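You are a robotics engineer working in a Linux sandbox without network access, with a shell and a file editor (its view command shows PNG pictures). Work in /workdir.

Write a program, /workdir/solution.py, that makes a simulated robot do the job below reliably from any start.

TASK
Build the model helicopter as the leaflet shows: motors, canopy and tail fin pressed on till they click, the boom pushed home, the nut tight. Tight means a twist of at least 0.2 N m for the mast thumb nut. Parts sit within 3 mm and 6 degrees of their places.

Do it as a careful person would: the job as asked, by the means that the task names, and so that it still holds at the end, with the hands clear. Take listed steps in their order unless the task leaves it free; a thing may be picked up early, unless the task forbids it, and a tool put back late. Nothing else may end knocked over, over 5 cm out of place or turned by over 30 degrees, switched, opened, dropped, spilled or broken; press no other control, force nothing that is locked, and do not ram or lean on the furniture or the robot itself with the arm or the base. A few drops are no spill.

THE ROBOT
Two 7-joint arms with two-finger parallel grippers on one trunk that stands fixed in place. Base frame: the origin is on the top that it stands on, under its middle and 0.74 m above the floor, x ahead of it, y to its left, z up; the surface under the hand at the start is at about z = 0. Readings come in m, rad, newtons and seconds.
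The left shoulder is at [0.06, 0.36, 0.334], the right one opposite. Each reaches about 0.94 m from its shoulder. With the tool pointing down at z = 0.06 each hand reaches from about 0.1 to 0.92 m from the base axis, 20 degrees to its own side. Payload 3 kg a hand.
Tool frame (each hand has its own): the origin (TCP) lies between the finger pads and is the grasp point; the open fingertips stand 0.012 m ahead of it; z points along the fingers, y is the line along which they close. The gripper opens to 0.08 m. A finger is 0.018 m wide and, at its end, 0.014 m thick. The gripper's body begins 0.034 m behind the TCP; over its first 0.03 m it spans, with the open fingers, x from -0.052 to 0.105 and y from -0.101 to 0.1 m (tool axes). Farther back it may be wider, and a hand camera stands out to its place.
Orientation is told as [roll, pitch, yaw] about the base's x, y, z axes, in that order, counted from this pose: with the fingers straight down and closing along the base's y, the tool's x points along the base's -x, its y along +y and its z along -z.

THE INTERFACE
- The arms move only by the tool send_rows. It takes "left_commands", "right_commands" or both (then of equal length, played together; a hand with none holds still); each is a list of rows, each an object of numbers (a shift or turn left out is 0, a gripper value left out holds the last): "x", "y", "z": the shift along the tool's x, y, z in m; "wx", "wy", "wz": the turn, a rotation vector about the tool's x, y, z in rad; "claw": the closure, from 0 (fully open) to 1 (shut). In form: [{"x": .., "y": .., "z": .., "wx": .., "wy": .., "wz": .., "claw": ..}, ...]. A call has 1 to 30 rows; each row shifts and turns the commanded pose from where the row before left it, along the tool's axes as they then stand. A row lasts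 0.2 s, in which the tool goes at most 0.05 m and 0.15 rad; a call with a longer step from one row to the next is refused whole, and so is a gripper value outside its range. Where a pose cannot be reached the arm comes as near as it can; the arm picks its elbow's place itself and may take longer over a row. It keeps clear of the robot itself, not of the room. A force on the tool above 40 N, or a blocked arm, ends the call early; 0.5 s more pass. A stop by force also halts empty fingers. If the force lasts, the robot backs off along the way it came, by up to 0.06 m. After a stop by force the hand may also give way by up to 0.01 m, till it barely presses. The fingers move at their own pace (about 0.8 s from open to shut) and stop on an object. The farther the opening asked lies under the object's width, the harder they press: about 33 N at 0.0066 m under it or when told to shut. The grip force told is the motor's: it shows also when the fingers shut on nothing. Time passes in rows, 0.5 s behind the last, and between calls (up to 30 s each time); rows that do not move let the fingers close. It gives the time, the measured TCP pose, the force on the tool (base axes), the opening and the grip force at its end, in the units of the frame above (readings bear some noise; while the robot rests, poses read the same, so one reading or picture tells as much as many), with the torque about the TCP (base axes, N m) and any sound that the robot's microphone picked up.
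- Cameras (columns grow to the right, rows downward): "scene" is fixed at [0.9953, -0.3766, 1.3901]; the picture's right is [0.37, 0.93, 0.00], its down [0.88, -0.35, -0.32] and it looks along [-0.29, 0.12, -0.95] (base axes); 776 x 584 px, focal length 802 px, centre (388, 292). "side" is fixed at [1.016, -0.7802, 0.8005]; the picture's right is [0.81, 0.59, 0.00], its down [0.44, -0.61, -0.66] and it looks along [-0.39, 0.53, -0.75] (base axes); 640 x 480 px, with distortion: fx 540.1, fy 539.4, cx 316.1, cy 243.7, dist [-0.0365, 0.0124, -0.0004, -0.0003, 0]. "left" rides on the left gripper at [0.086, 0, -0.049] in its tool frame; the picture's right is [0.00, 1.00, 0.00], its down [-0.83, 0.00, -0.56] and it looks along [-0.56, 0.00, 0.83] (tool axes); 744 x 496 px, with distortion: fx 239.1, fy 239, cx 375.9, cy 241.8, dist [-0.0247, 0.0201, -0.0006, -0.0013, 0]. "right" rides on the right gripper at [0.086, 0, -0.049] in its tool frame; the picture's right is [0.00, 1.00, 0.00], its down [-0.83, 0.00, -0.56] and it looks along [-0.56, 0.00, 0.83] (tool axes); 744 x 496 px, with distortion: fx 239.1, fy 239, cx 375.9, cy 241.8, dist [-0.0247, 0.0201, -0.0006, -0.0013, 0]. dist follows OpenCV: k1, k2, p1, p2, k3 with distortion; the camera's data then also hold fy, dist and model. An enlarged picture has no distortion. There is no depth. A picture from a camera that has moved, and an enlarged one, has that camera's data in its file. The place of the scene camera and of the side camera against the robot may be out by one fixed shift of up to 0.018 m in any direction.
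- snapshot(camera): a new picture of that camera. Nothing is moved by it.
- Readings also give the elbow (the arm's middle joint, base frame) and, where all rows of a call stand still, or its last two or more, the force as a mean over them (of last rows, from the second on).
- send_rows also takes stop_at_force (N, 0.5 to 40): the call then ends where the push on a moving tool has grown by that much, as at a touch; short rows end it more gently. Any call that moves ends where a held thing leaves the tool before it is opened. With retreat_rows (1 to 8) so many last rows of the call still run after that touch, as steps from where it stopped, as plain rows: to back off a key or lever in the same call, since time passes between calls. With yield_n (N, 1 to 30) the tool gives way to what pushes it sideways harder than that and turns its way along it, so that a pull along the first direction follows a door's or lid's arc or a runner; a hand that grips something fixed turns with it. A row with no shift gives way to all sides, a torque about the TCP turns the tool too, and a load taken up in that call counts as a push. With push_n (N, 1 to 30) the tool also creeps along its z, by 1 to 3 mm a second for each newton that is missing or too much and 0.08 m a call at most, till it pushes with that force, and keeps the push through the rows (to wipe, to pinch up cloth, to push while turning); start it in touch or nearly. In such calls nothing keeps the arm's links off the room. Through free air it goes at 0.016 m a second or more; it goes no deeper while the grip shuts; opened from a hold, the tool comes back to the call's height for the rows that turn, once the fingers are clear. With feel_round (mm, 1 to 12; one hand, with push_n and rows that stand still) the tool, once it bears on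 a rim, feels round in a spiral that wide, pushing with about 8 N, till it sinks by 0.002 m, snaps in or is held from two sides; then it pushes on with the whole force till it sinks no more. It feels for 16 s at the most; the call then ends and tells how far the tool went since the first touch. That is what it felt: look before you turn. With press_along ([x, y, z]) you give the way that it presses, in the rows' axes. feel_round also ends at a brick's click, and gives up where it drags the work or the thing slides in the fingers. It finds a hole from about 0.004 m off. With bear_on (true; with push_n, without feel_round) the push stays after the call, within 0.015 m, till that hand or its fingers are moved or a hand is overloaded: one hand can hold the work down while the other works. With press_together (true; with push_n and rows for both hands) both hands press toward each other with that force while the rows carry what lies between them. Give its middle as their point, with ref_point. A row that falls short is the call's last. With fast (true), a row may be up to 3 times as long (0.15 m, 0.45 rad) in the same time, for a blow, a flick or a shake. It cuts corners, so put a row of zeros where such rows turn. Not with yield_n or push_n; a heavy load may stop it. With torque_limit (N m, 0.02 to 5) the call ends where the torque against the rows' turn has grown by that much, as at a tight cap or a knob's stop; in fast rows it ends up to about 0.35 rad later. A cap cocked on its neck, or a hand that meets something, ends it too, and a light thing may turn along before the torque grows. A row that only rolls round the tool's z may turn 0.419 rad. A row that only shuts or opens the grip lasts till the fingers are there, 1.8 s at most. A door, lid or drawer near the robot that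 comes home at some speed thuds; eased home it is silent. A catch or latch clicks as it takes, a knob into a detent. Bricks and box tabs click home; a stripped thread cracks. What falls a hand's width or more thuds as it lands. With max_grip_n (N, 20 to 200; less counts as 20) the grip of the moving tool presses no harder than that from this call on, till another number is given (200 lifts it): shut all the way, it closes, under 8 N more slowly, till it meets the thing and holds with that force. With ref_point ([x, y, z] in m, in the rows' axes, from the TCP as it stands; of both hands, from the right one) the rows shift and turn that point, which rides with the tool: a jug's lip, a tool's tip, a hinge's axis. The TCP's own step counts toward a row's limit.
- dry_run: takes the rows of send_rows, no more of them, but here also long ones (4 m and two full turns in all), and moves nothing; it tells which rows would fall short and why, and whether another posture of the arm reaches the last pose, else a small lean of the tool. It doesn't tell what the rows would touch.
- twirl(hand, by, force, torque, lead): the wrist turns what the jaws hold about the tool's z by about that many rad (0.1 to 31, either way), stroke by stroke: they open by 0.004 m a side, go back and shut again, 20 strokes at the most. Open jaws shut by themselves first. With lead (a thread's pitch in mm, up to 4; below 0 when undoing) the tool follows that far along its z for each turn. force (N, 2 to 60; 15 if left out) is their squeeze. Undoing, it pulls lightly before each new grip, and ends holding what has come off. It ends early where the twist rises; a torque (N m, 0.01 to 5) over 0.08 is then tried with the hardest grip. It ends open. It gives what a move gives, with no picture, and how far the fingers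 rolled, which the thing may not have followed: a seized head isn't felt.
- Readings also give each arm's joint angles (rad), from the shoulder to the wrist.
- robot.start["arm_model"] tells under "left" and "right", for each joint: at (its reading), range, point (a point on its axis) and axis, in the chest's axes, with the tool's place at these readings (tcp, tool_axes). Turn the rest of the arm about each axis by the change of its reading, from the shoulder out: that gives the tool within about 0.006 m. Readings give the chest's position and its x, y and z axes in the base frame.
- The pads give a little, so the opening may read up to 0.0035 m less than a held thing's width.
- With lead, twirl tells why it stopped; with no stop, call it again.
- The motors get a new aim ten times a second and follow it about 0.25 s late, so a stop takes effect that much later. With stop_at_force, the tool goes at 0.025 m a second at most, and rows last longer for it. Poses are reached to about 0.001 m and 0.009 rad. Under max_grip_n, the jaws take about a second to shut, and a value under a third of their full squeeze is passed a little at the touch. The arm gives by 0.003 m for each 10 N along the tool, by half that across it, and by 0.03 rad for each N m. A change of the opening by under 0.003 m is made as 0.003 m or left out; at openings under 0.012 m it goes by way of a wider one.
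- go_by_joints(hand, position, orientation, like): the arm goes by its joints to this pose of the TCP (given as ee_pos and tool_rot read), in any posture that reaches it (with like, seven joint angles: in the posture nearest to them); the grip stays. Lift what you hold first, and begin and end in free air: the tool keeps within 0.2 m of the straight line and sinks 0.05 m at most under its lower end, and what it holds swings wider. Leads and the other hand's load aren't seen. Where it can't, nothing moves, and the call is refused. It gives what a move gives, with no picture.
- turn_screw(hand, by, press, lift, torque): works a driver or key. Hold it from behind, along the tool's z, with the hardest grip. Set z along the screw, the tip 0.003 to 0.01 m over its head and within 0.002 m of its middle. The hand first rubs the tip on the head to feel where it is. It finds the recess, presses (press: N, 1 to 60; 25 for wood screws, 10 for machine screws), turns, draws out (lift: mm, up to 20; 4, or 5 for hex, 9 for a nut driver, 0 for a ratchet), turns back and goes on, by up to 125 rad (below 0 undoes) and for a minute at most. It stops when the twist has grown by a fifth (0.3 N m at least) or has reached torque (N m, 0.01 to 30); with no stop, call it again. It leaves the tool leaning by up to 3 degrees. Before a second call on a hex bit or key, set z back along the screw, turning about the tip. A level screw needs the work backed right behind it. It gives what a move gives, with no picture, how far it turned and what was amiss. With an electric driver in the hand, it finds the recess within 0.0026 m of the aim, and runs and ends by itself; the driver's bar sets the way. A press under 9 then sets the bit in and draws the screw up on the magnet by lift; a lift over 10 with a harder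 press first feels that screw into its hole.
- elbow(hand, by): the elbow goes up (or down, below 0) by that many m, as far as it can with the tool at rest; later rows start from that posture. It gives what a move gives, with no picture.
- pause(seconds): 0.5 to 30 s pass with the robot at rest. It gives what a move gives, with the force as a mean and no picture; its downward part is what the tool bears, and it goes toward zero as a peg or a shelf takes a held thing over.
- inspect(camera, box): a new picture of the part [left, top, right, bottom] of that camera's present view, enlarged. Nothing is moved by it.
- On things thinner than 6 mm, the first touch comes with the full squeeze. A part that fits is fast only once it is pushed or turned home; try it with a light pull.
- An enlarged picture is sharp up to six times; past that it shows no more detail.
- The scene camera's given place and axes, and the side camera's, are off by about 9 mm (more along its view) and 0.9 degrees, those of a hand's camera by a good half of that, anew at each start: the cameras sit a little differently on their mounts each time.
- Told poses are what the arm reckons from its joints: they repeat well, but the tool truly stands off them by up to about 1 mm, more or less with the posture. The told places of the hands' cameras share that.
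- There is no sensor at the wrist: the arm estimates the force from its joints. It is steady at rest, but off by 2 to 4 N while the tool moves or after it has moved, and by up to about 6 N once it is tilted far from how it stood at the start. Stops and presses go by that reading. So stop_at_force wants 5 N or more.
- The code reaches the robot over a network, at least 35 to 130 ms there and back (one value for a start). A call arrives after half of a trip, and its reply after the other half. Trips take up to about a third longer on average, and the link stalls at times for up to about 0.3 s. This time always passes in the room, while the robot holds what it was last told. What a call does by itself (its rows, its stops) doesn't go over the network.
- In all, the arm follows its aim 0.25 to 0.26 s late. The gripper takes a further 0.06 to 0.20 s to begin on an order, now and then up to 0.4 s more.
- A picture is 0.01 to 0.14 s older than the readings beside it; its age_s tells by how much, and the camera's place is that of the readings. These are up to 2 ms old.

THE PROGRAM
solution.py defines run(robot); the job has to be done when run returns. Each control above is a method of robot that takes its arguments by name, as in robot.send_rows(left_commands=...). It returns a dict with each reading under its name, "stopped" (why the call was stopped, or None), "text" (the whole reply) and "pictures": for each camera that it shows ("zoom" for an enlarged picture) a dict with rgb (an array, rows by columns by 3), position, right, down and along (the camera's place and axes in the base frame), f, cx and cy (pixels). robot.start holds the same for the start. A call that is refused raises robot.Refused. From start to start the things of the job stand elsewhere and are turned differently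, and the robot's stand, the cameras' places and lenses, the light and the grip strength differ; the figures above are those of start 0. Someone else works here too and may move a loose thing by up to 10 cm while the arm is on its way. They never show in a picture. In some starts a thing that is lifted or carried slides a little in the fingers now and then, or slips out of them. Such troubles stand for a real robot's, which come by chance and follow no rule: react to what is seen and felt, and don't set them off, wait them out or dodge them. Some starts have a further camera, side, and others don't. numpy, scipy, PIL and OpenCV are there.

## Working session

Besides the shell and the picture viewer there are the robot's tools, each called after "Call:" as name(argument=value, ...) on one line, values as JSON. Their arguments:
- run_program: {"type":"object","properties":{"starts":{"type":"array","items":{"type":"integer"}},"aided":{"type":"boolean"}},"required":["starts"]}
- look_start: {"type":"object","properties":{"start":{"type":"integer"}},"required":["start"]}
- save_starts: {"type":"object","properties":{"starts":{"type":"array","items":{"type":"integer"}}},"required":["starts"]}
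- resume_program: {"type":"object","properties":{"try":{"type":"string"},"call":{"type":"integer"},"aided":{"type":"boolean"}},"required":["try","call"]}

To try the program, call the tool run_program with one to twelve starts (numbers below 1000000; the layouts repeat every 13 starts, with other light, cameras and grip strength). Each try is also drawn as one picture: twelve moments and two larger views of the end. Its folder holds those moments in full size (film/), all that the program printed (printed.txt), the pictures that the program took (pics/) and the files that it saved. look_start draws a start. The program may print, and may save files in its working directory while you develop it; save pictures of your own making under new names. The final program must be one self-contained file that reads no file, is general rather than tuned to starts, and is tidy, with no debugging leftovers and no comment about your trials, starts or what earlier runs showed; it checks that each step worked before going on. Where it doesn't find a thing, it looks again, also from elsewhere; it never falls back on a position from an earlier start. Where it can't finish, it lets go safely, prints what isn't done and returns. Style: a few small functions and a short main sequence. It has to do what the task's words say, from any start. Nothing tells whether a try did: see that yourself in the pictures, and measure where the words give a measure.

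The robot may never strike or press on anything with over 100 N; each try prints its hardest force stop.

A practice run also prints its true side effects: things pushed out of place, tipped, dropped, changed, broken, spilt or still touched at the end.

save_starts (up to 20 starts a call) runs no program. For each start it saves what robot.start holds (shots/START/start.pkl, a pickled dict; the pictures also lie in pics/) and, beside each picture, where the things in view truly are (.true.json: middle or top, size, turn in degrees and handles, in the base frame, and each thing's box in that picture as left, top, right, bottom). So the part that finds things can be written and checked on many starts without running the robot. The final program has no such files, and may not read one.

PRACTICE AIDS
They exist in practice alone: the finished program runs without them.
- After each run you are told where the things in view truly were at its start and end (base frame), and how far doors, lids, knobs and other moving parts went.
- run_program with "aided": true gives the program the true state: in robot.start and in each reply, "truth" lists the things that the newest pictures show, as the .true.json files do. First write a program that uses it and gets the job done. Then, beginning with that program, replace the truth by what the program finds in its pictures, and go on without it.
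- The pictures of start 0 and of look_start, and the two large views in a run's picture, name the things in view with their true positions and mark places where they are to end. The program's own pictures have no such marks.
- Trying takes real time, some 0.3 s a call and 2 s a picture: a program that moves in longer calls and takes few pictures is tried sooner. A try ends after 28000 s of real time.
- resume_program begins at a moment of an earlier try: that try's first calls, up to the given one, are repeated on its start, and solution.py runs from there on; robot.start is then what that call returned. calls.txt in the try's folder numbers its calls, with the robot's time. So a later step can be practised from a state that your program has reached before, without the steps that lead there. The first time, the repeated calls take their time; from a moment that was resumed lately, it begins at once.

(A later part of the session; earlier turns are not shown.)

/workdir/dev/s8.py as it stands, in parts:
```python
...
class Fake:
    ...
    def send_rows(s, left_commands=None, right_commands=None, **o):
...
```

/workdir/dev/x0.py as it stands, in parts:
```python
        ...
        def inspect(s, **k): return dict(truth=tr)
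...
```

View /workdir/m_800.png

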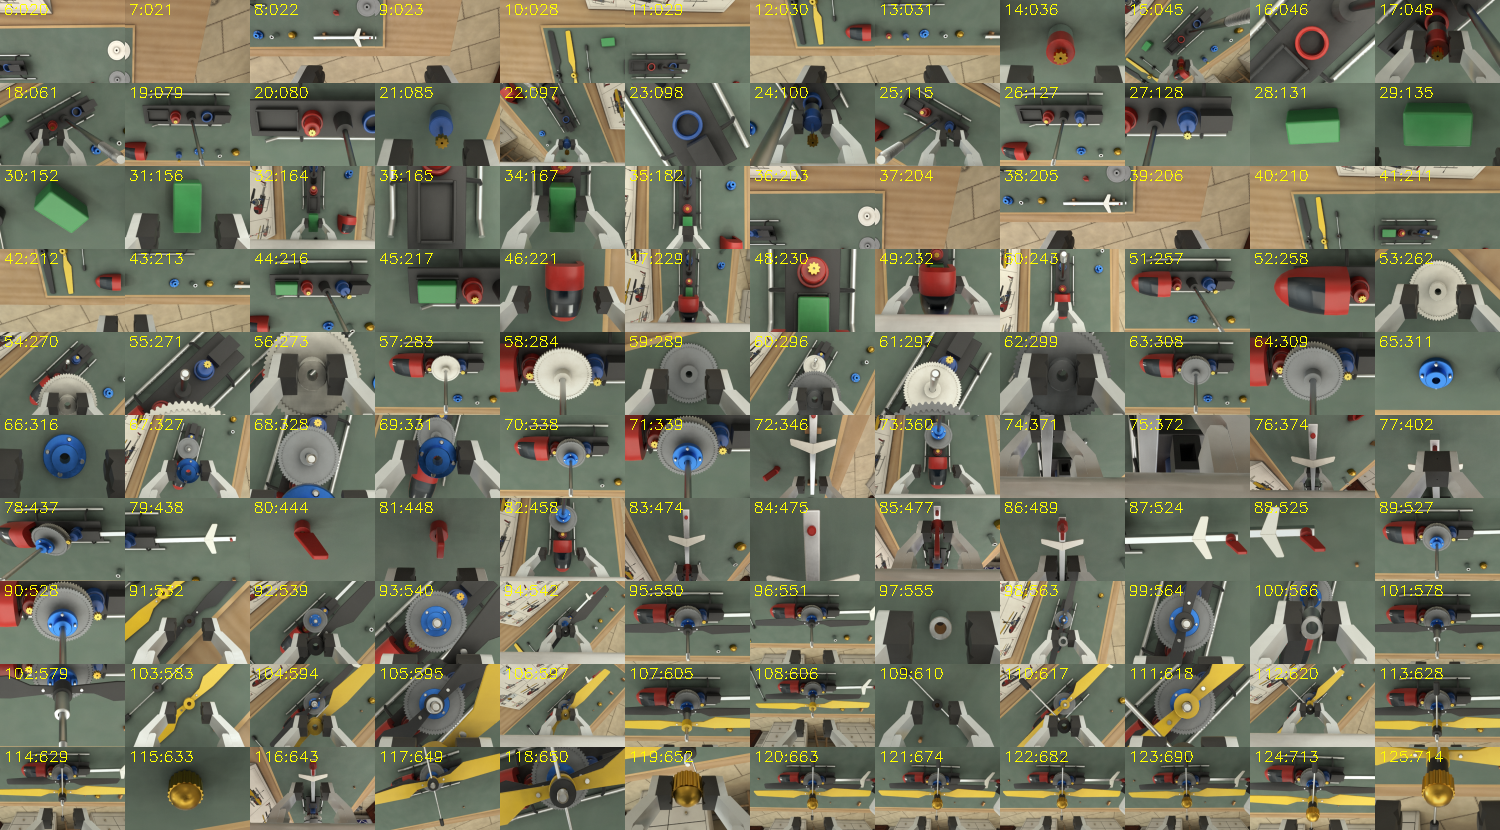

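View /workdir/m_808.png

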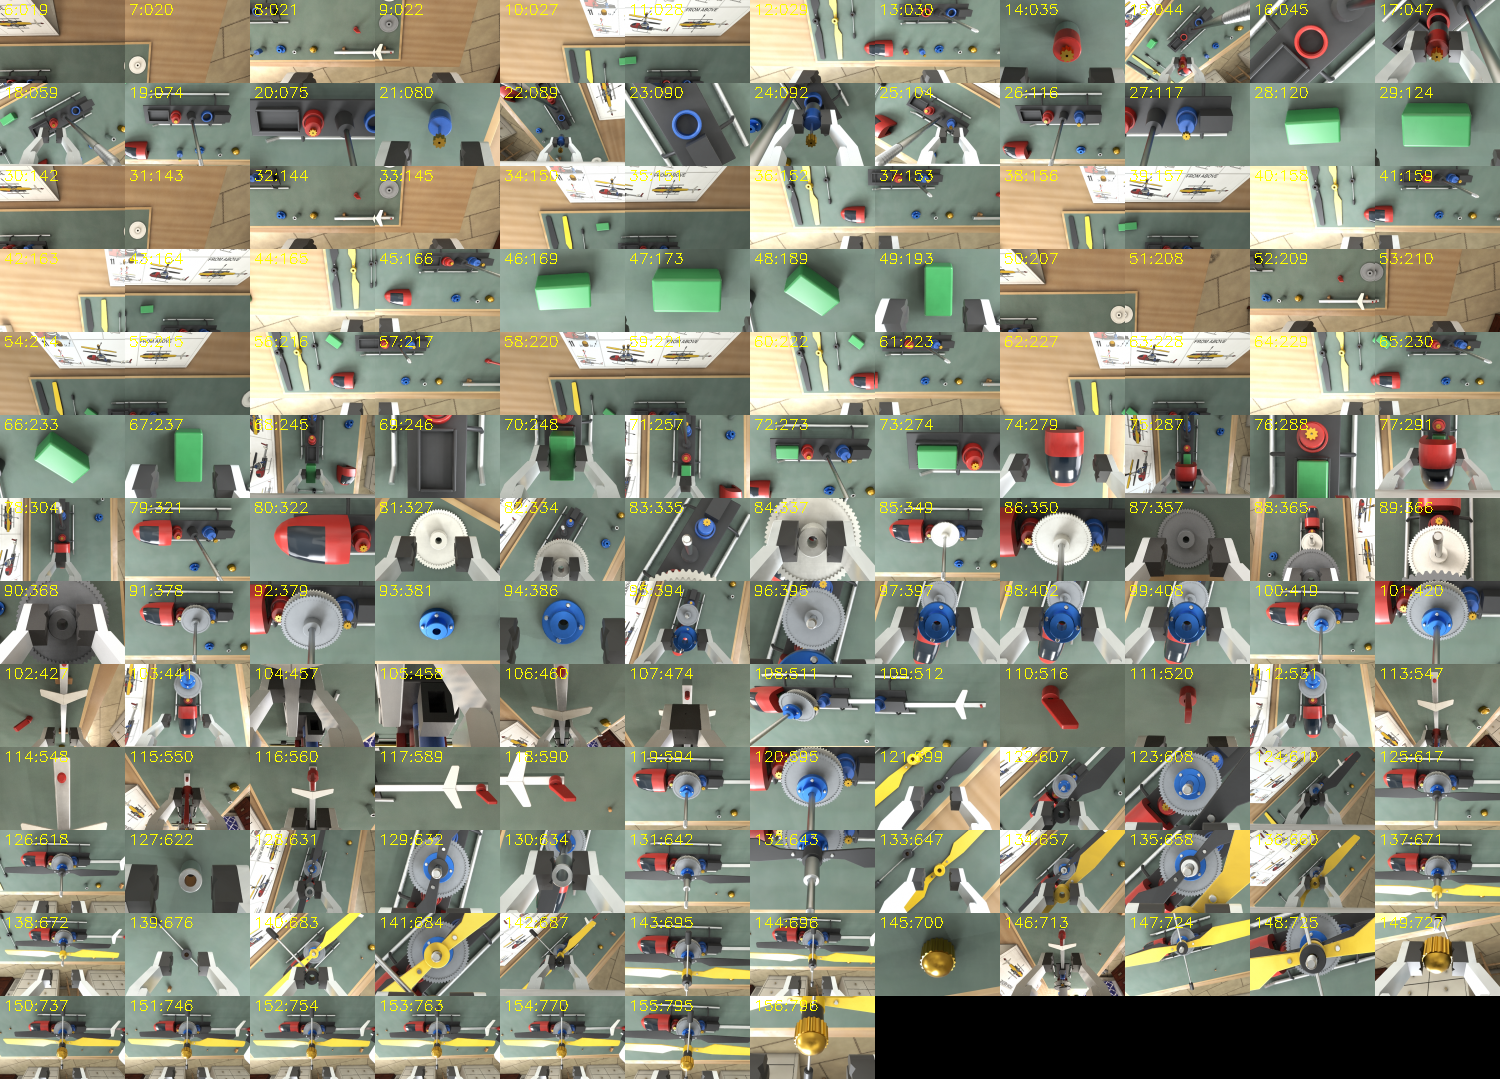

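View /workdir/m_803.png

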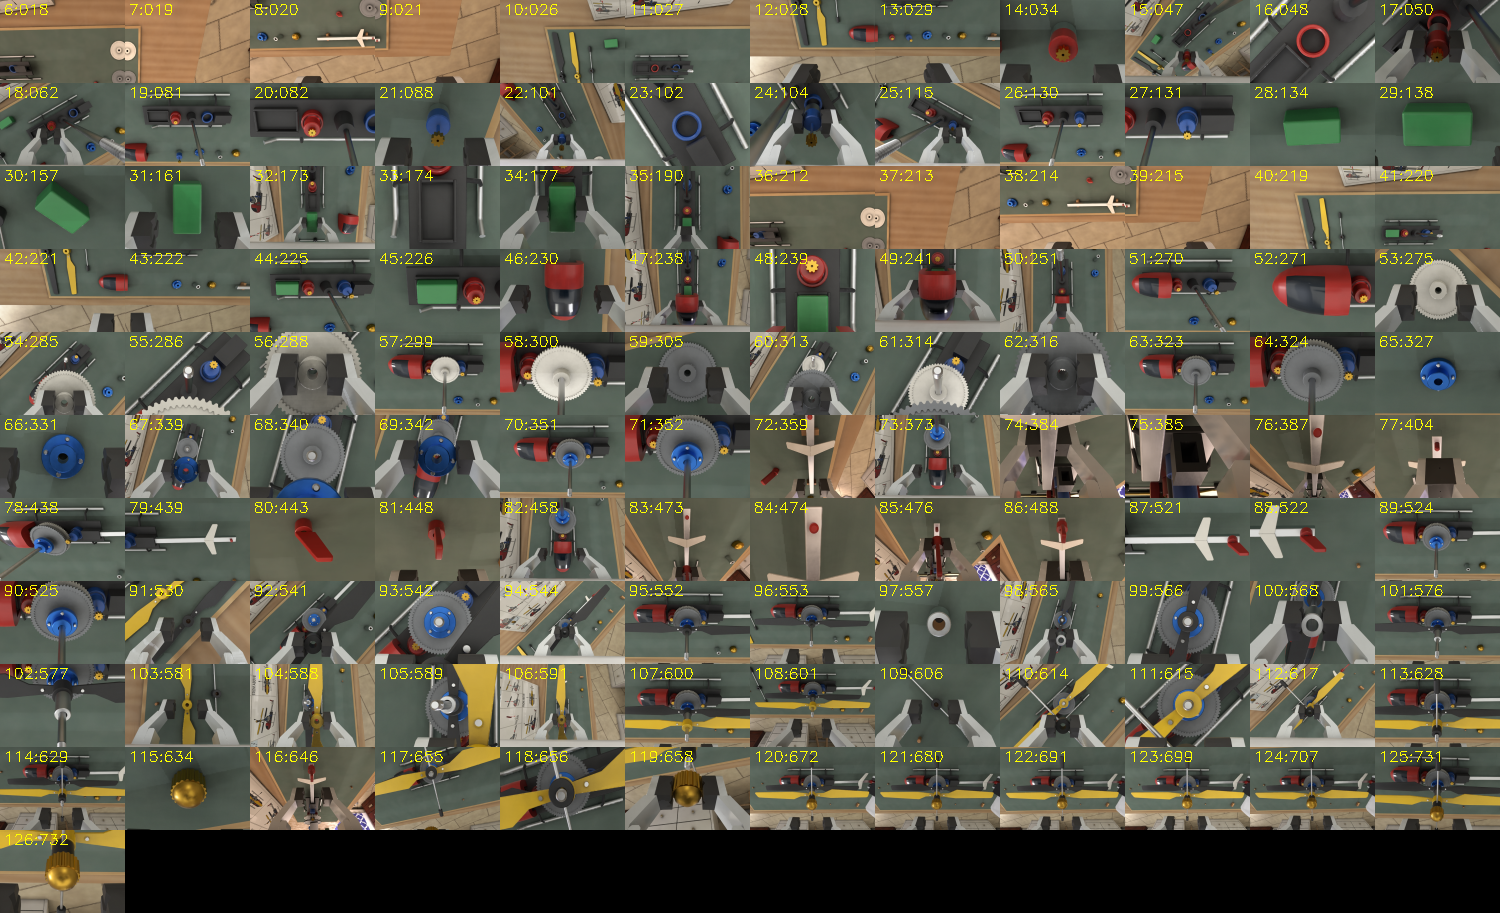

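View /workdir/m_805.png

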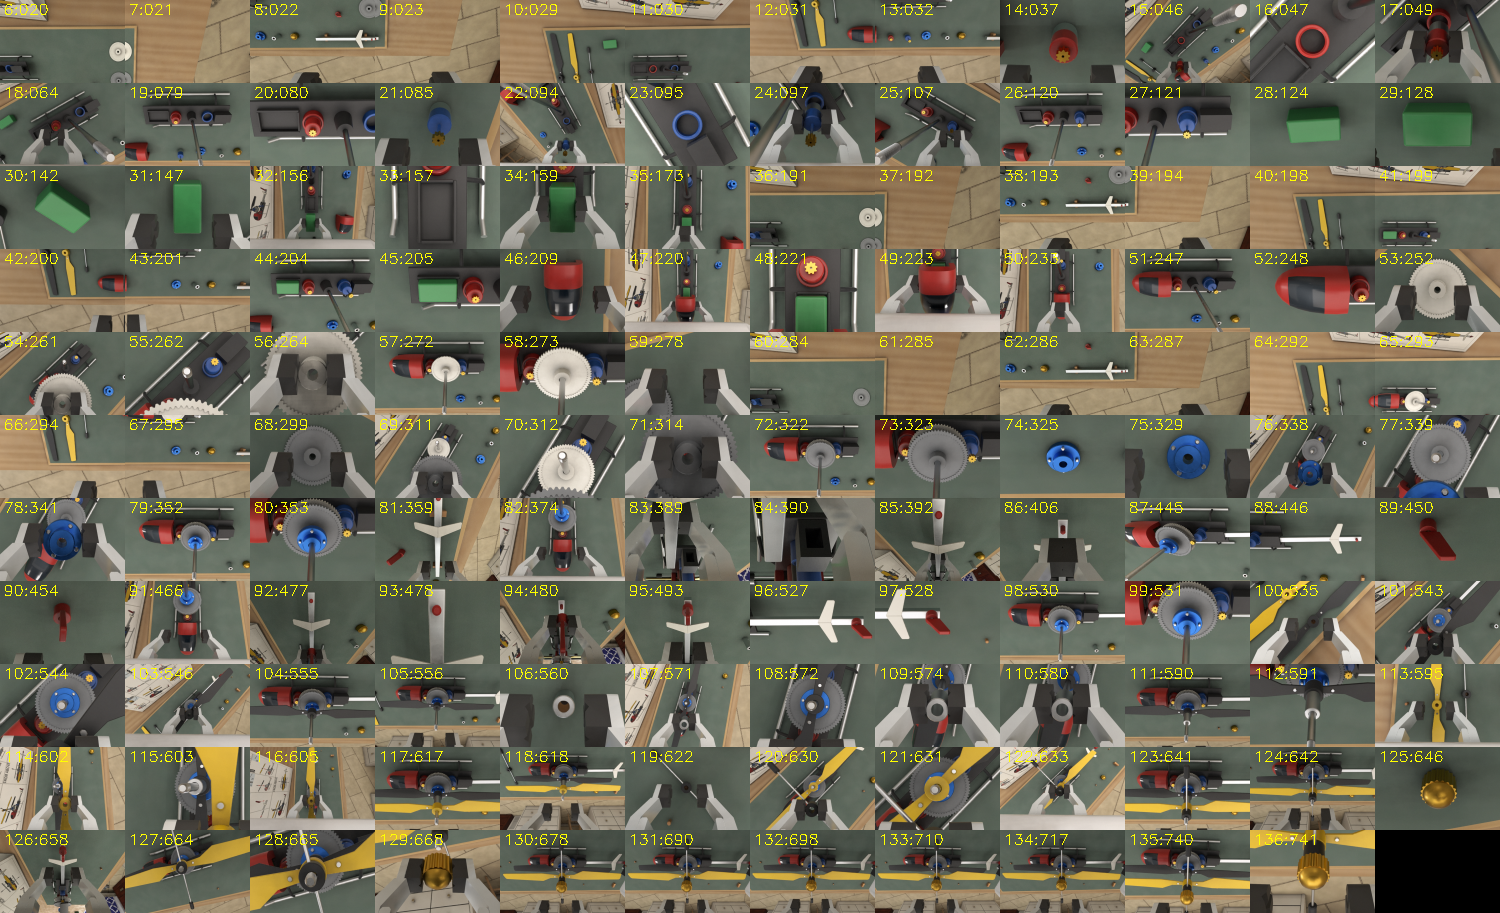

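```bash
cd /workdir; awk 'NR>=150 && NR<=195' runs/033_start800/calls.txt | tr '\n' ';'; echo; cat dev/dbg.py | head -80; cat dev/mk.sh
```

```text
150 187.5 s send_rows;151 189.5 s send_rows;152 192.4 s send_rows;153 193.3 s send_rows;154 194.7 s send_rows;155 194.8 s dry_run;156 195.9 s send_rows;157 197.1 s send_rows;158 197.1 s inspect;159 198.2 s send_rows;160 200.3 s send_rows;161 201.1 s send_rows;162 201.8 s send_rows;163 202.6 s send_rows;164 203.3 s send_rows;165 204.1 s send_rows;166 204.8 s send_rows;167 205.6 s send_rows;168 206.3 s send_rows;169 207.1 s send_rows;170 207.8 s send_rows;171 208.7 s send_rows;172 209.7 s send_rows;173 212.0 s send_rows;174 215.2 s send_rows;175 217.7 s send_rows;176 219.2 s send_rows;177 219.2 s inspect;178 219.3 s inspect;179 219.3 s inspect;180 219.4 s inspect;181 221.4 s send_rows;182 224.0 s send_rows;183 225.5 s send_rows;184 225.5 s inspect;185 225.6 s inspect;186 225.6 s inspect;187 225.7 s inspect;188 231.3 s send_rows;189 231.4 s inspect;190 231.8 s inspect;191 232.0 s dry_run;192 235.6 s send_rows;193 236.9 s send_rows;194 237.0 s inspect;195 237.9 s send_rows;


# ======== dev only
import pickle, time, traceback
np.set_printoptions(suppress=True, precision=2, linewidth=170)
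def p6(T): return np.r_[T[:3, 3], turn_of(T)]
def draw(items, out, cols=4, sc=.6):
    ims = []
    for tag, pic, shape, pose in items:
        im = cv2.resize(pic.rgb.clip(0, 255).astype(np.uint8), None, fx=sc * 744 / pic.size[0], fy=sc * 744 / pic.size[0], interpolation=cv2.INTER_AREA)
        for u in pic.edges(shape, pose)[1] * sc * 744 / pic.size[0] - 0.5:
            cv2.circle(im, (int(u[0] * 16), int(u[1] * 16)), 9, (255, 0, 255), -1, cv2.LINE_AA, 4)
        cv2.putText(im, tag, (3, 14), 0, .5, (255, 255, 0), 1); ims.append(im)
    h = max(i.shape[0] for i in ims); w = max(i.shape[1] for i in ims)
    W = np.zeros((h * ((len(ims) + cols - 1) // cols), w * cols, 3), np.uint8)
    for k, i in enumerate(ims): W[(k // cols) * h:(k // cols) * h + i.shape[0], (k % cols) * w:(k % cols) * w + i.shape[1]] = i
    cv2.imwrite(out, W[..., ::-1])
LOG, NOW = [], dict(tag='', calls=0, step='', clock=0)
NAMES = {'chassis': 'helicopter chassis', 'battery': 'flight battery', 'canopy': 'helicopter canopy', 'white gear': 'white main gear', 'grey gear': 'grey main gear',
         'sleeve': 'mast sleeve', 'boom': 'tail boom', 'fin': 'tail fin', 'nut': 'mast thumb nut'}
LINES, JOINTS, T0, LIMIT = [], [], time.time(), 7200
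def say(*a):
    LINES.append(' '.join(map(str, ('%4d %4.0fs' % (NOW['calls'], NOW['clock']), *a))))
    if a[0] == 'TROUBLE' or str(a[0]).startswith('END'): print(LINES[-1][:110])
    if NOW.get('live'): open('log.txt', 'a').write(LINES[-1] + '\n')
    else: print(LINES[-1])
class Spy:
    def __init__(s, robot): s._r = robot; s.start = robot.start; s.Refused = robot.Refused
    def __getattr__(s, name):
        def call(**k):
            if time.time() - T0 > LIMIT: raise RuntimeError('watchdog')
            r = getattr(s._r, name)(**k); NOW['calls'] += 1; NOW['clock'] = r.get('clock', NOW['clock'])
            if 'truth' in r and r['truth']: NOW.setdefault('truth', {}).update({t['name']: t for t in r['truth']})
            side = k.get('hand') or ('left' if 'left_commands' in k else 'right')
            if name == 'send_rows': JOINTS.append((NOW['calls'], side, r[side + '_ee_pos'], r[side + '_tool_rot'], r[side + '_joint angles'], r[side + '_elbow'], 'leant' in r['text']))
            extra = [l.replace('the force on the tool changed by as much as was asked', 'force').split('; the commanded')[0][:130] for l in r['text'].split('\n') if l.startswith(('heard', 'stopped', 'fingers', 'the right', 'the left'))]
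            if NOW.get('all') and name == 'send_rows': say('      .', side, np.array(r[side + '_ee_pos']) * 1000, r[side + '_ft_force'])
            if name == 'dry_run':
                if 'every row is in reach' not in r['text']: say('   dry', side, r['text'][:150].replace('\n', ' '))
            elif extra or 'push_n' in k or 'torque_limit' in k:
                say('   ', name, side, {a: b for a, b in k.items() if a in ('push_n', 'stop_at_force', 'feel_round', 'torque_limit')}, np.array(r.get(side + '_ee_pos', 0)) * 1000, 'F', r.get(side + '_ft_force'), 'open', r.get(side + '_opening'), extra)
            return r
        return call
def hook(owner, name, after=None, before=None):
    old = getattr(owner, name) if owner else globals()[name]
    def new(*a, **k):
        if before: before(*a, **k)
        out = old(*a, **k)
        if after: after(out, *a, **k)
        return out
    setattr(owner, name, new) if owner else globals().__setitem__(name, new)
def _m(out, views, expected, spans, doubt, step=2.0):
    import sys
    names = [f.name for f in traceback.extract_stack()[:-2] if f.name not in ('new', 'measure')]
    names = ['', ''] + names; tag = names[-1].replace('locate_', '') + ':' + names[-2] + ' ' + NOW['step']
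    say('  fit', len(LOG), tag, 'sh %.2f' % out[1], 'd', p6(inv(expected) @ out[0]), 'at', out[0][:3, 3])
    p, s = views[-1]
    e = dict(rgb=cv2.imencode('.jpg', p.rgb.clip(0, 255).astype(np.uint8), [cv2.IMWRITE_JPEG_QUALITY, 97, cv2.IMWRITE_JPEG_SAMPLING_FACTOR, cv2.IMWRITE_JPEG_SAMPLING_FACTOR_444])[1], f=p.f, cx=p.centre[0], cy=p.centre[1])
    f32 = lambda bs: [np.float32(b) for b in bs]
    rec = (f'{len(LOG)} {tag} {out[1]:.2f}', e, p.pose, getattr(p, 'tool', None), [(f32(b.bodies), T) for b, T in p.blockers], f32(s.bodies), s.radius, out[0], expected, spans, doubt)
    LOG.append(0)
    if NOW.get('live'): pickle.dump(rec, open('log.pkl', 'ab'))
hook(None, 'match', _m)
def _t(name):
    t = NOW.get('truth', {}).get(NAMES.get(name, name))
    return t and (t['centre'], t['yaw'], t['tilt'], t['foot_top_z'])
def _step(bench, step):
    NOW['step'] = step.name; say('=====', step.name, 'real %.0f' % (time.time() - T0))
    pickle.dump((NOW['calls'], state_of(bench)), open(f'state_{NOW["calls"]}.pkl', 'wb'))
def state_of(b): return dict(loose=dict(b.loose), lost=dict(b.lost), fitted=dict(b.fitted), home=set(b.home), board=b.board, stands=b.stands, arms=[dict(mount=a.mount, correction=a.correction, aim=a.aim, shoulder=a.shoulder, lens={k: v for k, v in a.lens.items() if k in ('f', 'cx', 'cy')}) for a in b.arms])
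hook(None, 'fit', before=_step, after=lambda o, b, s: _t(s.name) and say('  TRUTH', _t(s.name), _t('chassis')))
hook(None, 'find', lambda o, v, p, *a: say('  find', [n for n in PARTS if PARTS[n] is p], '%.2f' % o[1], o[0] is not None and np.r_[o[0][:3, 3], yaw_of(o[0]), o[0][2, 2]]))
def _g(arm, pose, grip): return f'{arm.side} head {arm.heading(pose @ grip):.0f} lean {np.degrees(np.arccos(np.clip(-(pose @ grip)[2, 2], -1, 1))):.0f}'
hook(Bench, 'plan', lambda o, b, s: say('  plan', o and (_g(o[0], b.loose[s.name], o[1]), _g(o[0], b.loose['chassis'] @ o[2], o[1]))))
hook(Bench, 'best_grip', lambda o, b, s, *a: say('  grip', s[0].name, _g(o[0], b.poses()[s[0].name], o[1])))
hook(Bench, 'viewpoint', lambda o, b, arm, hover, *a: say('  view', apply(level(yaw=-heading_of(hover)), o[:3, 3] - hover[:3, 3])))
hook(Bench, 'free_spot', lambda o, *a: say('  spot', o[:3, 3], yaw_of(o)))
hook(None, 'slide_on', lambda o, b, arm, s, way, seated: say('  GAP %.1f' % o, 'lateral', (arm.pose - seated)[:3, 3], 'F', arm.reply[arm.side + '_ft_force']))
hook(None, 'grasp', lambda o, b, arm, n, g, **k: say('  held', n, '%.1f of %.1f' % (arm.opening, width_of(n, g)), arm.reply[arm.side + '_gripper_force']))
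def _f(a): return a.side, a.pose[:3, 3], 'F', a.force - a.unloaded, 'aim', (a.aim - a.pose)[:3, 3]
#!/bin/bash
# usage: mk.sh experiment.py
cd /workdir; cat src/a_geo.py src/b_models.py src/c_see.py src/d_arm.py src/e_plan.py src/f_work.py > dev/core.py; cat dev/core.py dev/dbg.py "$@" > solution.py; python3 -c "import ast;ast.parse(open('/workdir/solution.py').read())"
```

```bash
cd /workdir; sed -n 80,200p dev/dbg.py; echo ------; cat dev/r0.py; echo -----; cat dev/l.sh; ls old src; for s in 803 805; do echo $s; grep -n inspect runs/033_start$s/calls.txt | sed -n 33,38p | tr '\n' ';'; echo; done
```

```text
def _f(a): return a.side, a.pose[:3, 3], 'F', a.force - a.unloaded, 'aim', (a.aim - a.pose)[:3, 3]
hook(Arm, 'bear', lambda o, a, way, f, *r: say('  bear', f, *_f(a), a.clicked), lambda a, *r: say('  pre ', *_f(a)))
hook(Arm, 'relax', lambda o, a: say('  relaxed', *_f(a)), lambda a: say('  relax', *_f(a)))
hook(Arm, 'twist', lambda o, a, t: say('  twist', o, _t('nut')))
def _tilt(T): return np.degrees(np.arccos(np.clip(T[2, 2], -1, 1)))
hook(None, 'find_fallen', lambda o, v, p, *a: say('  fallen %.2f' % o[1], apply(o[0], (p.corners.min(0) + p.corners.max(0)) / 2), 'tilt %.0f' % _tilt(o[0])))
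def _sought(o, b, n, views):
    p = PARTS[n]; say('  SOUGHT', n, apply(b.loose[n], (p.corners.min(0) + p.corners.max(0)) / 2), 'tilt %.1f' % _tilt(b.loose[n]), 'low %.1f' % p.lowest(b.loose[n]), 'TRUTH', _t(n))
def _keep(b, n, views):
    if NOW.get('live'): pickle.dump(dict(name=n, state=state_of(b), truth=dict(NOW.get('truth', {})), views=[(cv2.imencode('.png', v.rgb.clip(0, 255).astype(np.uint8))[1], v.f, v.centre, v.pose, np.packbits(v.unclaimed)) for v in views]), open(f'seek_{NOW["calls"]}.pkl', 'wb'))
hook(Bench, 'seek', _sought, _keep)
_init = Trouble.__init__
Trouble.__init__ = lambda s, *a: (say('TROUBLE', *a), _init(s, *a))[1]
def resumed(robot, path):
    """A bench from a saved state, with the arms where they are now."""
    st = pickle.load(open('/workdir/runs/' + path + '.pkl', 'rb'))[1]
    reply = robot.pause(seconds=0.5); b = Bench.__new__(Bench)
    b.lost = {}; b.__dict__.update({k: v for k, v in st.items() if k != 'arms'}, refused=robot.Refused, arms=[])
    for side, a in zip(('left', 'right'), st['arms']):
        arm = Arm.__new__(Arm); arm.__dict__.update(a, robot=robot, side=side, reply=reply, least_heading=-75 if side == 'left' else 25, clicked=False, part=None, held=None, source=None, taken=None, width=None, steadies=None)
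        arm.lens = dict(a['lens'], rgb=np.zeros((496, 744, 1), bool)); arm.parking = grip_pose((430, arm.shoulder[1] * 1.35 - 110, 340), 180, 0)
        arm.aim, arm.unloaded = arm.pose, arm.force; b.arms.append(arm)
    b.arms[1].other, b.arms[0].other = b.arms
    return b
_run = run
def run(robot):
    import resource
    t = time.time(); NOW['live'] = True
    try: _run(Spy(robot))
    finally: say('END real %.0f s cpu %.0f s mem %d' % (time.time() - t, time.process_time(), resource.getrusage(0).ru_maxrss // 1000)); pickle.dump(JOINTS, open('joints.pkl', 'wb'))
------

import os, glob
def source(robot, src):
    """(folder, call) of the moment that is resumed"""
    d = '%s_start%s' % (src, os.getcwd().split('start')[-1].split('_')[0].split('/')[0])
    rows = [l.split() for l in open(f'/workdir/runs/{d}/calls.txt') if l[0].isdigit() or l.strip()[:1].isdigit()]
    call = min(rows, key=lambda r: abs(float(r[1]) - robot.start['clock']))[0]
    return d, int(call), sorted(int(p.split('_')[-1][:-4]) for p in glob.glob(f'/workdir/runs/{d}/state_*.pkl'))
-----
#!/bin/bash
# usage: l.sh run from to : compact log
awk -v a=${2:-0} -v b=${3:-99999} '$1>=a && $1<=b' /workdir/runs/$1/log.txt | grep -v "  find\|  view\|  pre " | sed 's/  */ /g; s/\[ /[/g; s/-0\. /0 /g; s/ 0\. / 0 /g; s/stopped in row/row/; s/send_rows //; s/ (right hand)//; s/ (left hand)//' | cut -c1-${4:-170}
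old:
core2.py
solution_031.py
src2
src3
src_024
src_025
src_026
src_028
src_029
src_030
src_033

src:
a_geo.py
b_models.py
c_see.py
d_arm.py
e_plan.py
f_work.py
803
150:150 189.1 s inspect;151:151 189.4 s inspect;153:153 191.2 s inspect;165:165 202.1 s inspect;185:185 224.3 s inspect;186:186 224.3 s inspect;
805
133:133 185.6 s inspect;134:134 186.0 s inspect;136:136 187.9 s inspect;149:149 217.6 s inspect;165:165 236.2 s inspect;166:166 236.4 s inspect;
```

```bash
cd /workdir; grep -n -A14 "===== battery" runs/030_start60*/log.txt 2>/dev/null | head -5; ls runs | head -60; for f in runs/030_*/log.txt; do echo $f; awk '/===== battery/,/===== canopy/' $f | grep -E "bear|TROUBLE|stopped" | cut -c1-220; done
```

```text
runs/030_start600/log.txt:53: 115  149s ===== battery real 375
runs/030_start600/log.txt-54- 117  152s   fit 17 part:glance battery sh 0.88 d [ 1.28 -0.3   0.    0.    0.   -0.75] at [ 486.69 -368.61    8.87]
runs/030_start600/log.txt-55- 117  152s   plan None
runs/030_start600/log.txt-56- 118  152s   grip battery right head 185 lean 20
runs/030_start600/log.txt-57- 121  155s   fit 18 part:approach battery sh 0.95 d [ 0.43 -0.33  0.24  0.    0.   -0.07] at [ 487.12 -368.94   30.11]
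002_start3
003_start3
004_start3
005_start3
006_start3
007_start3
008_start3
009_start3
010_start3
011_start3
012_start3
013_start3
014_start3
015_start3
016_start3
017_start3
018_start3
019_start3
020_start0
020_start1
020_start10
020_start11
020_start2
020_start3
020_start4
020_start5
020_start6
020_start7
020_start8
020_start9
021_start0
021_start3
022_start0
022_start1
022_start3
022_start8
023_start3
024_start0
024_start1
024_start2
024_start3
024_start4
024_start8
025_start0
025_start100
025_start101
025_start102
025_start4
025_start8
026_start103
026_start104
026_start105
026_start14
026_start15
026_start16
026_start18
026_start21
027_start200
027_start201
027_start202
runs/030_start600/log.txt
 153  200s     send_rows right {'stop_at_force': 9} [ 566.  -278.3   69.3] F [1.0, -0.8, -3.6] open 0.0232 ['stopped in row 7 (right hand): force']
 154  204s     send_rows right {'push_n': 11, 'feel_round': 2.5} [ 563.2 -280.1   63.7] F [0.8, 1.6, -1.5] open 0.0232 ['the right tool went since the first touch: [-0.0026, -0.0018, -0.0054]', 'stopped in row 10 (right 
 177  224s   bear 14 right [ 562.7 -275.6   76.4] F [-3.   1.7 14.9] aim [-1.25  1.21 -4.75] False
runs/030_start601/log.txt
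 147  191s     send_rows right {'stop_at_force': 9} [ 561.1 -276.1   68.8] F [-1.1, 1.3, 2.4] open 0.0233 ['stopped in row 7 (right hand): force']
 148  196s     send_rows right {'push_n': 11, 'feel_round': 2.5} [ 557.9 -273.4   62.5] F [-0.5, 1.3, 1.2] open 0.0233 ['the right tool went since the first touch: [-0.0029, 0.0025, -0.0063]', 'stopped in row 10 (right h
 163  209s   bear 14 right [ 558.2 -270.    75.5] F [ 1.8  1.5 12.9] aim [-1.99 -0.1  -6.03] False
runs/030_start602/log.txt
 125  178s     send_rows right {'stop_at_force': 7} [ 564.  -385.8   29.8] F [1.4, 0.4, 1.2] open 0.0434 ['stopped in row 17 (right hand): force']
 165  223s   bear 14 right [ 560.5 -278.8   75.8] F [ 0.4  1.9 12.8] aim [-1.35  0.66 -4.57] False
runs/030_start603/log.txt
 161  211s   bear 14 right [ 564.8 -271.7   76.1] F [-0.6  0.4 13.7] aim [-1.56  0.17 -5.25] False
runs/030_start604/log.txt
 123  168s     send_rows right {'stop_at_force': 7} [ 509.8 -429.6   30.2] F [0.7, 0.5, 0.0] open 0.0433 ['stopped in row 17 (right hand): force']
 159  208s   bear 14 right [ 510.  -323.2   75.8] F [-0.1 -0.3 14.8] aim [-1.22  0.96 -5.11] False
runs/030_start605/log.txt
 115  155s     send_rows right {'stop_at_force': 7} [ 506.5 -442.8   30.6] F [-0.9, 2.6, 1.7] open 0.0432 ['stopped in row 17 (right hand): force']
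 161  200s   bear 14 right [ 507.1 -335.3   75.8] F [-2.2 -0.7 13.1] aim [-0.89  1.39 -4.48] False
runs/030_start606/log.txt
 147  214s     send_rows right {'stop_at_force': 9} [575.3 -94.4  69.4] F [-0.7, -0.1, 2.0] open 0.0233 ['stopped in row 7 (right hand): force']
 148  218s     send_rows right {'push_n': 11, 'feel_round': 2.5} [572.8 -96.4  62.8] F [-1.1, 0.9, 3.2] open 0.0233 ['the right tool went since the first touch: [-0.0029, -0.0015, -0.0065]', 'stopped in row 10 (right han
 164  233s   bear 14 right [572.8 -93.8  75.6] F [ 0.  -0.8 12.9] aim [-2.36  0.1  -6.05] False
runs/030_start607/log.txt
 142  190s     send_rows right {'stop_at_force': 9} [ 514.5 -324.3   69.2] F [0.9, -1.7, 3.2] open 0.0232 ['stopped in row 6 (right hand): force']
 143  194s     send_rows right {'push_n': 11, 'feel_round': 2.5} [ 511.9 -325.4   63. ] F [1.1, -1.8, 3.4] open 0.0232 ['the right tool went since the first touch: [-0.0028, -0.0017, -0.006]', 'stopped in row 10 (right h
 157  207s   bear 14 right [ 511.2 -322.7   76. ] F [ 1.6  1.2 12.6] aim [-1.7   0.22 -4.92] False
runs/030_start608/log.txt
 175  254s     send_rows right {} [ 509.1 -425.1   59.7] F [-0.9, -3.2, -1.2] open 0.0 ['stopped in row 6 (right hand): the held thing left the tool']
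 175  254s TROUBLE the battery slipped in the fingers
 223  314s     send_rows right {'stop_at_force': 9} [ 509.1 -324.6   69.6] F [-0.3, 0.5, -0.8] open 0.0234 ['stopped in row 7 (right hand): force']
 224  318s     send_rows right {'push_n': 11, 'feel_round': 2.5} [ 508.  -324.8   62.8] F [1.1, 0.7, -0.6] open 0.0234 ['the right tool went since the first touch: [-0.0013, -0.0002, -0.0065]', 'stopped in row 10 (right 
 238  331s   bear 14 right [ 508.2 -322.7   75.6] F [-1.   3.  13.6] aim [-2.    0.37 -5.52] False
runs/030_start609/log.txt
 123  170s     send_rows right {'stop_at_force': 7} [ 524.2 -444.3   30.2] F [0.6, -2.4, 0.7] open 0.0433 ['stopped in row 17 (right hand): force']
 162  213s   bear 14 right [ 525.3 -339.9   76.7] F [-1.1  0.  13.2] aim [-1.41  0.37 -5.25] False
```

```bash
cd /workdir; cp solution.py old/solution_033.py; diff old/solution_031.py solution.py; cat > solution.py <<'EOF'
def run(robot):
    print(robot.start['text'])
EOF
```

```text
257a258
>     covers: 'Step' = None       # what has to be set square before this part hides it
259a261,265
>     @property
>     def spins(self):
>         """Whether the part is free to turn on the mast, and is not round."""
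>         return bool(PARTS[self.name].period) and not self.seat[:2, 3].any()
> 
271a278
> SWASH = on_mast('swash plate', 89.7, 15)
278c285
<     on_mast('white gear', 62, 19.7), on_mast('grey gear', 76, 19.7), on_mast('swash plate', 89.7, 15),
---
>     on_mast('white gear', 62, 19.7), on_mast('grey gear', 76, 19.7), SWASH,
282c289
<     on_mast('black rotor', 103.5, 19, headings=LENGTHWISE), on_mast('sleeve', 119.4, 22),
---
>     on_mast('black rotor', 103.5, 19, headings=LENGTHWISE, covers=SWASH), on_mast('sleeve', 119.4, 22),
1059c1066
<     """Tells by a look from above whether a part is at its seat, and notes how far short of it."""
---
>     """Tells by a look from above whether a part is at its seat, and notes how far short of it and how far askew."""
1067c1074
<         spans = (*(2 + max(8, step.slack) * along), 0, 0, 14 * bool(part.period))
---
>         spans = (*(2 + max(8, step.slack) * along), 0, 0, max(14 * bool(part.period), part.radius / 4 * step.spins))
1070c1077
<         short = -miss[:3, 3] @ step.way
---
>         short, askew = -miss[:3, 3] @ step.way, turn_of(miss) * (0, 0, step.spins)
1073,1074c1080,1081
<         if norm(miss[:3, 3] * (1 - along)) < 2.5 and abs(short) < max(5, step.slack) and norm(turn_of(miss)) < 5:
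<             bench.fitted[step.name] = step.seat if is_done(bench, step) else step.seat @ frame(short * along)
---
>         if norm(miss[:3, 3] * (1 - along)) < 2.5 and abs(short) < max(5, step.slack) and norm(turn_of(miss) - askew) < 5:
>             bench.fitted[step.name] = step.seat @ frame(short * along * (not is_done(bench, step)), askew)
1270a1278,1292
> def square_up(bench, step):
>     """Turns a part that was seen askew on the mast, lifted just clear of the one below, till it is seen square."""
>     for allowed in (2.5, 3.5, 4.5):
>         if abs(yaw_of(inv(step.seat) @ bench.fitted[step.name])) < allowed:
>             return
>         arm, grip = bench.best_grip([step], bench.arms)
>         grasp(bench, arm, step.name, grip)
>         bench.fitted[step.name] = step.seat
>         arm.move(level(z=1.5) @ arm.aim, level(z=1.5) @ bench.poses()[step.name] @ grip)
>         release(arm)
>         if not seen_in_place(bench, step, 0):
>             break
>     raise Trouble(f'the {step.name} does not sit square')
> 
> 
1273a1296,1297
>     if step.covers and step.name not in bench.fitted and seen_in_place(bench, step.covers, 0):
>         square_up(bench, step.covers)
1282a1307
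>     square_up(bench, step)
```

Call:
resume_program(try="033_start800", call=171, aided=true)

```text
start 800: the program ran to its end; ended at 209 s after 0 calls; force stops 1, the hardest at 40 N; side effects: kh battery is still touched; picture: runs/034_start800/film.png
truly, at the start (base frame, m): helicopter chassis middle [0.508, -0.273, 0.104], turned 90.0 degrees; flight battery middle [0.428, -0.427, 0.019], turned 94.0 degrees; white main gear middle [0.451, 0.14, 0.016], turned 90.0 degrees; grey main gear middle [0.554, 0.14, 0.016], turned 90.0 degrees; swash plate middle [0.648, -0.221, 0.016], turned 90.0 degrees; mast sleeve middle [0.647, -0.161, 0.022], turned 90.0 degrees; black rotor middle [0.539, -0.62, 0.017], turned -180.0 degrees; yellow rotor middle [0.539, -0.56, 0.017], turned -180.0 degrees; balance bar middle [0.519, -0.504, 0.016], turned 90.0 degrees; tail boom middle [0.652, 0.064, 0.03], turned 90.0 degrees; red motor middle [0.648, -0.341, 0.026], turned 90.0 degrees; blue motor middle [0.648, -0.286, 0.033], turned 90.0 degrees; helicopter canopy middle [0.638, -0.429, 0.031], turned 90.0 degrees; mast thumb nut middle [0.647, -0.106, 0.019], turned 90.0 degrees; tail fin middle [0.572, 0.05, 0.03], turned 90.0 degrees; helicopter leaflet middle [0.238, -0.276, 0.133], turned 89.0 degrees
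truly, at the end (base frame, m): helicopter chassis middle [0.507, -0.273, 0.104], turned 90.0 degrees; flight battery middle [0.508, -0.339, 0.051], turned 90.0 degrees; white main gear middle [0.451, 0.14, 0.016], turned 90.0 degrees; grey main gear middle [0.554, 0.14, 0.016], turned 90.0 degrees; swash plate middle [0.648, -0.221, 0.016], turned 90.0 degrees; mast sleeve middle [0.647, -0.161, 0.022], turned 90.0 degrees; black rotor middle [0.539, -0.62, 0.017], turned -180.0 degrees; yellow rotor middle [0.539, -0.56, 0.017], turned -180.0 degrees; balance bar middle [0.519, -0.504, 0.016], turned 90.0 degrees; tail boom middle [0.652, 0.064, 0.03], turned 90.0 degrees; red motor middle [0.507, -0.298, 0.059], turned 46.0 degrees; blue motor middle [0.507, -0.226, 0.065], turned -134.0 degrees; helicopter canopy middle [0.638, -0.429, 0.031], turned 90.0 degrees; mast thumb nut middle [0.647, -0.106, 0.019], turned 90.0 degrees; tail fin middle [0.572, 0.05, 0.03], turned 90.0 degrees; helicopter project board middle [0.538, -0.232, 0.011], turned 90.0 degrees
clock: 208.7
left_ee_pos: [0.43, 0.3755, 0.34]
left_tool_rot: [0.0, 0.005, -0.002]
left_ft_force: [1.8, 0.8, 0.1]
left_ft_torque: [-0.28, 0.17, 0.22]
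left_opening: 0.0795
left_gripper_force: 0.1
left_joint angles: [0.113, -0.562, -0.143, 2.59, -0.086, 1.115, 0.03]
left_elbow: [-0.037, 0.3829, 0.6451]
right_ee_pos: [0.5087, -0.3344, 0.0762]
right_tool_rot: [0.002, 0.607, -1.552]
right_ft_force: [0.1, 0.6, 1.0]
right_ft_torque: [-0.08, -0.14, 0.27]
right_opening: 0.0
right_gripper_force: 0.0
right_joint angles: [0.122, 0.321, -0.206, 2.423, 1.051, 0.796, 0.569]
right_elbow: [0.237, -0.3551, 0.6079]
right joints allow a turn about the tool's z of: [1.571, -4.189]
chest position: [-0.0002, 0.0001, 0.334]
chest axes: [[1.0, 0.0, 0.0], [0.0, 1.0, 0.0], [0.0, 0.0, 1.0]]
stops so far: 1, the hardest at 40 N
stopped in row 2 (right hand): the force on the tool passed its limit at 40 N (the readings are from after the stop); the commanded pose is now the measured one
```

```bash
cd /workdir; cat > solution.py <<'EOF'
import numpy as np
def run(robot):
    print(robot.start['text'])
    robot.snapshot(camera='right'); robot.snapshot(camera='scene')
    robot.inspect(camera='right', box=[250,150,500,400])
    try: robot.inspect(camera='side', box=[200,100,440,280])
    except Exception as e: print(e)
    for k in range(3):
        r = robot.pause(seconds=0.5)
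        print(r['right_ee_pos'], r['right_ft_force'], r['right_ft_torque'], r['right_opening'])
EOF
```

```text
(no output)
```

Call:
resume_program(try="033_start800", call=170, aided=true)

```text
start 800: the program ran to its end; ended at 211 s after 7 calls; force stops 0; side effects: kh battery is still touched; picture: runs/035_start800/film.png
truly, at the start (base frame, m): helicopter chassis middle [0.508, -0.273, 0.104], turned 90.0 degrees; flight battery middle [0.428, -0.427, 0.019], turned 94.0 degrees; white main gear middle [0.451, 0.14, 0.016], turned 90.0 degrees; grey main gear middle [0.554, 0.14, 0.016], turned 90.0 degrees; swash plate middle [0.648, -0.221, 0.016], turned 90.0 degrees; mast sleeve middle [0.647, -0.161, 0.022], turned 90.0 degrees; black rotor middle [0.539, -0.62, 0.017], turned -180.0 degrees; yellow rotor middle [0.539, -0.56, 0.017], turned -180.0 degrees; balance bar middle [0.519, -0.504, 0.016], turned 90.0 degrees; tail boom middle [0.652, 0.064, 0.03], turned 90.0 degrees; red motor middle [0.648, -0.341, 0.026], turned 90.0 degrees; blue motor middle [0.648, -0.286, 0.033], turned 90.0 degrees; helicopter canopy middle [0.638, -0.429, 0.031], turned 90.0 degrees; mast thumb nut middle [0.647, -0.106, 0.019], turned 90.0 degrees; tail fin middle [0.572, 0.05, 0.03], turned 90.0 degrees; helicopter leaflet middle [0.238, -0.276, 0.133], turned 89.0 degrees
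truly, at the end (base frame, m): helicopter chassis middle [0.507, -0.273, 0.104], turned 90.0 degrees; flight battery middle [0.508, -0.339, 0.051], turned 90.0 degrees; white main gear middle [0.451, 0.14, 0.016], turned 90.0 degrees; grey main gear middle [0.554, 0.14, 0.016], turned 90.0 degrees; swash plate middle [0.648, -0.221, 0.016], turned 90.0 degrees; mast sleeve middle [0.647, -0.161, 0.022], turned 90.0 degrees; black rotor middle [0.539, -0.62, 0.017], turned -180.0 degrees; yellow rotor middle [0.539, -0.56, 0.017], turned -180.0 degrees; balance bar middle [0.519, -0.504, 0.016], turned 90.0 degrees; tail boom middle [0.652, 0.064, 0.03], turned 90.0 degrees; red motor middle [0.507, -0.298, 0.059], turned 46.0 degrees; blue motor middle [0.507, -0.226, 0.065], turned -134.0 degrees; helicopter canopy middle [0.639, -0.429, 0.031], turned 90.0 degrees; mast thumb nut middle [0.647, -0.106, 0.019], turned 90.0 degrees; tail fin middle [0.572, 0.05, 0.03], turned 90.0 degrees; helicopter project board middle [0.538, -0.232, 0.011], turned 90.0 degrees
clock: 207.8
left_ee_pos: [0.43, 0.3756, 0.3401]
left_tool_rot: [0.0, 0.005, -0.002]
left_ft_force: [1.8, 0.8, 0.1]
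left_ft_torque: [-0.28, 0.16, 0.22]
left_opening: 0.0795
left_gripper_force: 0.1
left_joint angles: [0.113, -0.562, -0.143, 2.59, -0.086, 1.115, 0.03]
left_elbow: [-0.037, 0.3829, 0.6451]
right_ee_pos: [0.5083, -0.3343, 0.076]
right_tool_rot: [0.004, 0.607, -1.548]
right_ft_force: [-0.1, 2.0, 13.8]
right_ft_torque: [-0.09, 0.02, 0.32]
right_opening: 0.0
right_gripper_force: 21.6
right_joint angles: [0.122, 0.323, -0.206, 2.423, 1.054, 0.796, 0.564]
right_elbow: [0.237, -0.3551, 0.6079]
right joints allow a turn about the tool's z of: [1.571, -4.189]
chest position: [-0.0003, 0.0001, 0.334]
chest axes: [[1.0, 0.0, 0.0002], [0.0, 1.0, -0.0002], [-0.0002, 0.0002, 1.0]]
[0.5084, -0.3343, 0.076] [0.0, 2.0, 13.8] [-0.09, 0.02, 0.31] 0.0
[0.5084, -0.3343, 0.076] [0.1, 2.0, 13.7] [-0.09, 0.03, 0.32] 0.0
[0.5084, -0.3343, 0.076] [0.2, 1.9, 13.6] [-0.08, 0.02, 0.33] 0.0
```

```bash
cd /workdir; ls runs/035_start800/pics | head -20; cat > solution.py <<'EOF'
import numpy as np
from scipy.spatial.transform import Rotation
def run(robot):
    r = robot.start
    R = Rotation.from_euler('xyz', r['right_tool_rot']).as_matrix() * (-1, 1, -1)
    def row(d): return dict(zip('xyz', (R.T @ np.array(d) / 1000).tolist()))
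    r = robot.send_rows(right_commands=[row((1.5, -1, 7))] + [row((0, 0, 8))] * 5)
    print(r['right_ee_pos'], r['right_ft_force'], r['right_ft_torque'], r['right_opening'], r['right_gripper_force'], r['stopped'])
EOF
```

```text
197_right.json
197_right.png
198_scene.json
198_scene.png
199_zoom.json
199_zoom.png
200_zoom.json
200_zoom.png
```

Call:
resume_program(try="033_start800", call=170, aided=true)

```text
start 800: the program ran to its end; ended at 210 s after 1 calls; force stops 0; side effects: none; picture: runs/036_start800/film.png
truly, at the start (base frame, m): helicopter chassis middle [0.508, -0.273, 0.104], turned 90.0 degrees; flight battery middle [0.428, -0.427, 0.019], turned 94.0 degrees; white main gear middle [0.451, 0.14, 0.016], turned 90.0 degrees; grey main gear middle [0.554, 0.14, 0.016], turned 90.0 degrees; swash plate middle [0.648, -0.221, 0.016], turned 90.0 degrees; mast sleeve middle [0.647, -0.161, 0.022], turned 90.0 degrees; black rotor middle [0.539, -0.62, 0.017], turned -180.0 degrees; yellow rotor middle [0.539, -0.56, 0.017], turned -180.0 degrees; balance bar middle [0.519, -0.504, 0.016], turned 90.0 degrees; tail boom middle [0.652, 0.064, 0.03], turned 90.0 degrees; red motor middle [0.648, -0.341, 0.026], turned 90.0 degrees; blue motor middle [0.648, -0.286, 0.033], turned 90.0 degrees; helicopter canopy middle [0.638, -0.429, 0.031], turned 90.0 degrees; mast thumb nut middle [0.647, -0.106, 0.019], turned 90.0 degrees; tail fin middle [0.572, 0.05, 0.03], turned 90.0 degrees; helicopter leaflet middle [0.238, -0.276, 0.133], turned 89.0 degrees
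truly, at the end (base frame, m): helicopter chassis middle [0.507, -0.273, 0.104], turned 90.0 degrees; flight battery middle [0.508, -0.339, 0.051], turned 90.0 degrees; white main gear middle [0.451, 0.14, 0.016], turned 90.0 degrees; grey main gear middle [0.554, 0.14, 0.016], turned 90.0 degrees; swash plate middle [0.648, -0.221, 0.016], turned 90.0 degrees; mast sleeve middle [0.647, -0.161, 0.022], turned 90.0 degrees; black rotor middle [0.539, -0.62, 0.017], turned -180.0 degrees; yellow rotor middle [0.539, -0.56, 0.017], turned -180.0 degrees; balance bar middle [0.519, -0.504, 0.016], turned 90.0 degrees; tail boom middle [0.652, 0.064, 0.03], turned 90.0 degrees; red motor middle [0.507, -0.298, 0.059], turned 46.0 degrees; blue motor middle [0.507, -0.226, 0.065], turned -134.0 degrees; helicopter canopy middle [0.638, -0.429, 0.031], turned 90.0 degrees; mast thumb nut middle [0.647, -0.106, 0.019], turned 90.0 degrees; tail fin middle [0.572, 0.05, 0.03], turned 90.0 degrees; helicopter project board middle [0.538, -0.232, 0.011], turned 90.0 degrees
[0.5084, -0.3345, 0.118] [-0.3, 0.4, -1.0] [0.17, -0.29, 0.2] 0.0 21.6 None
```

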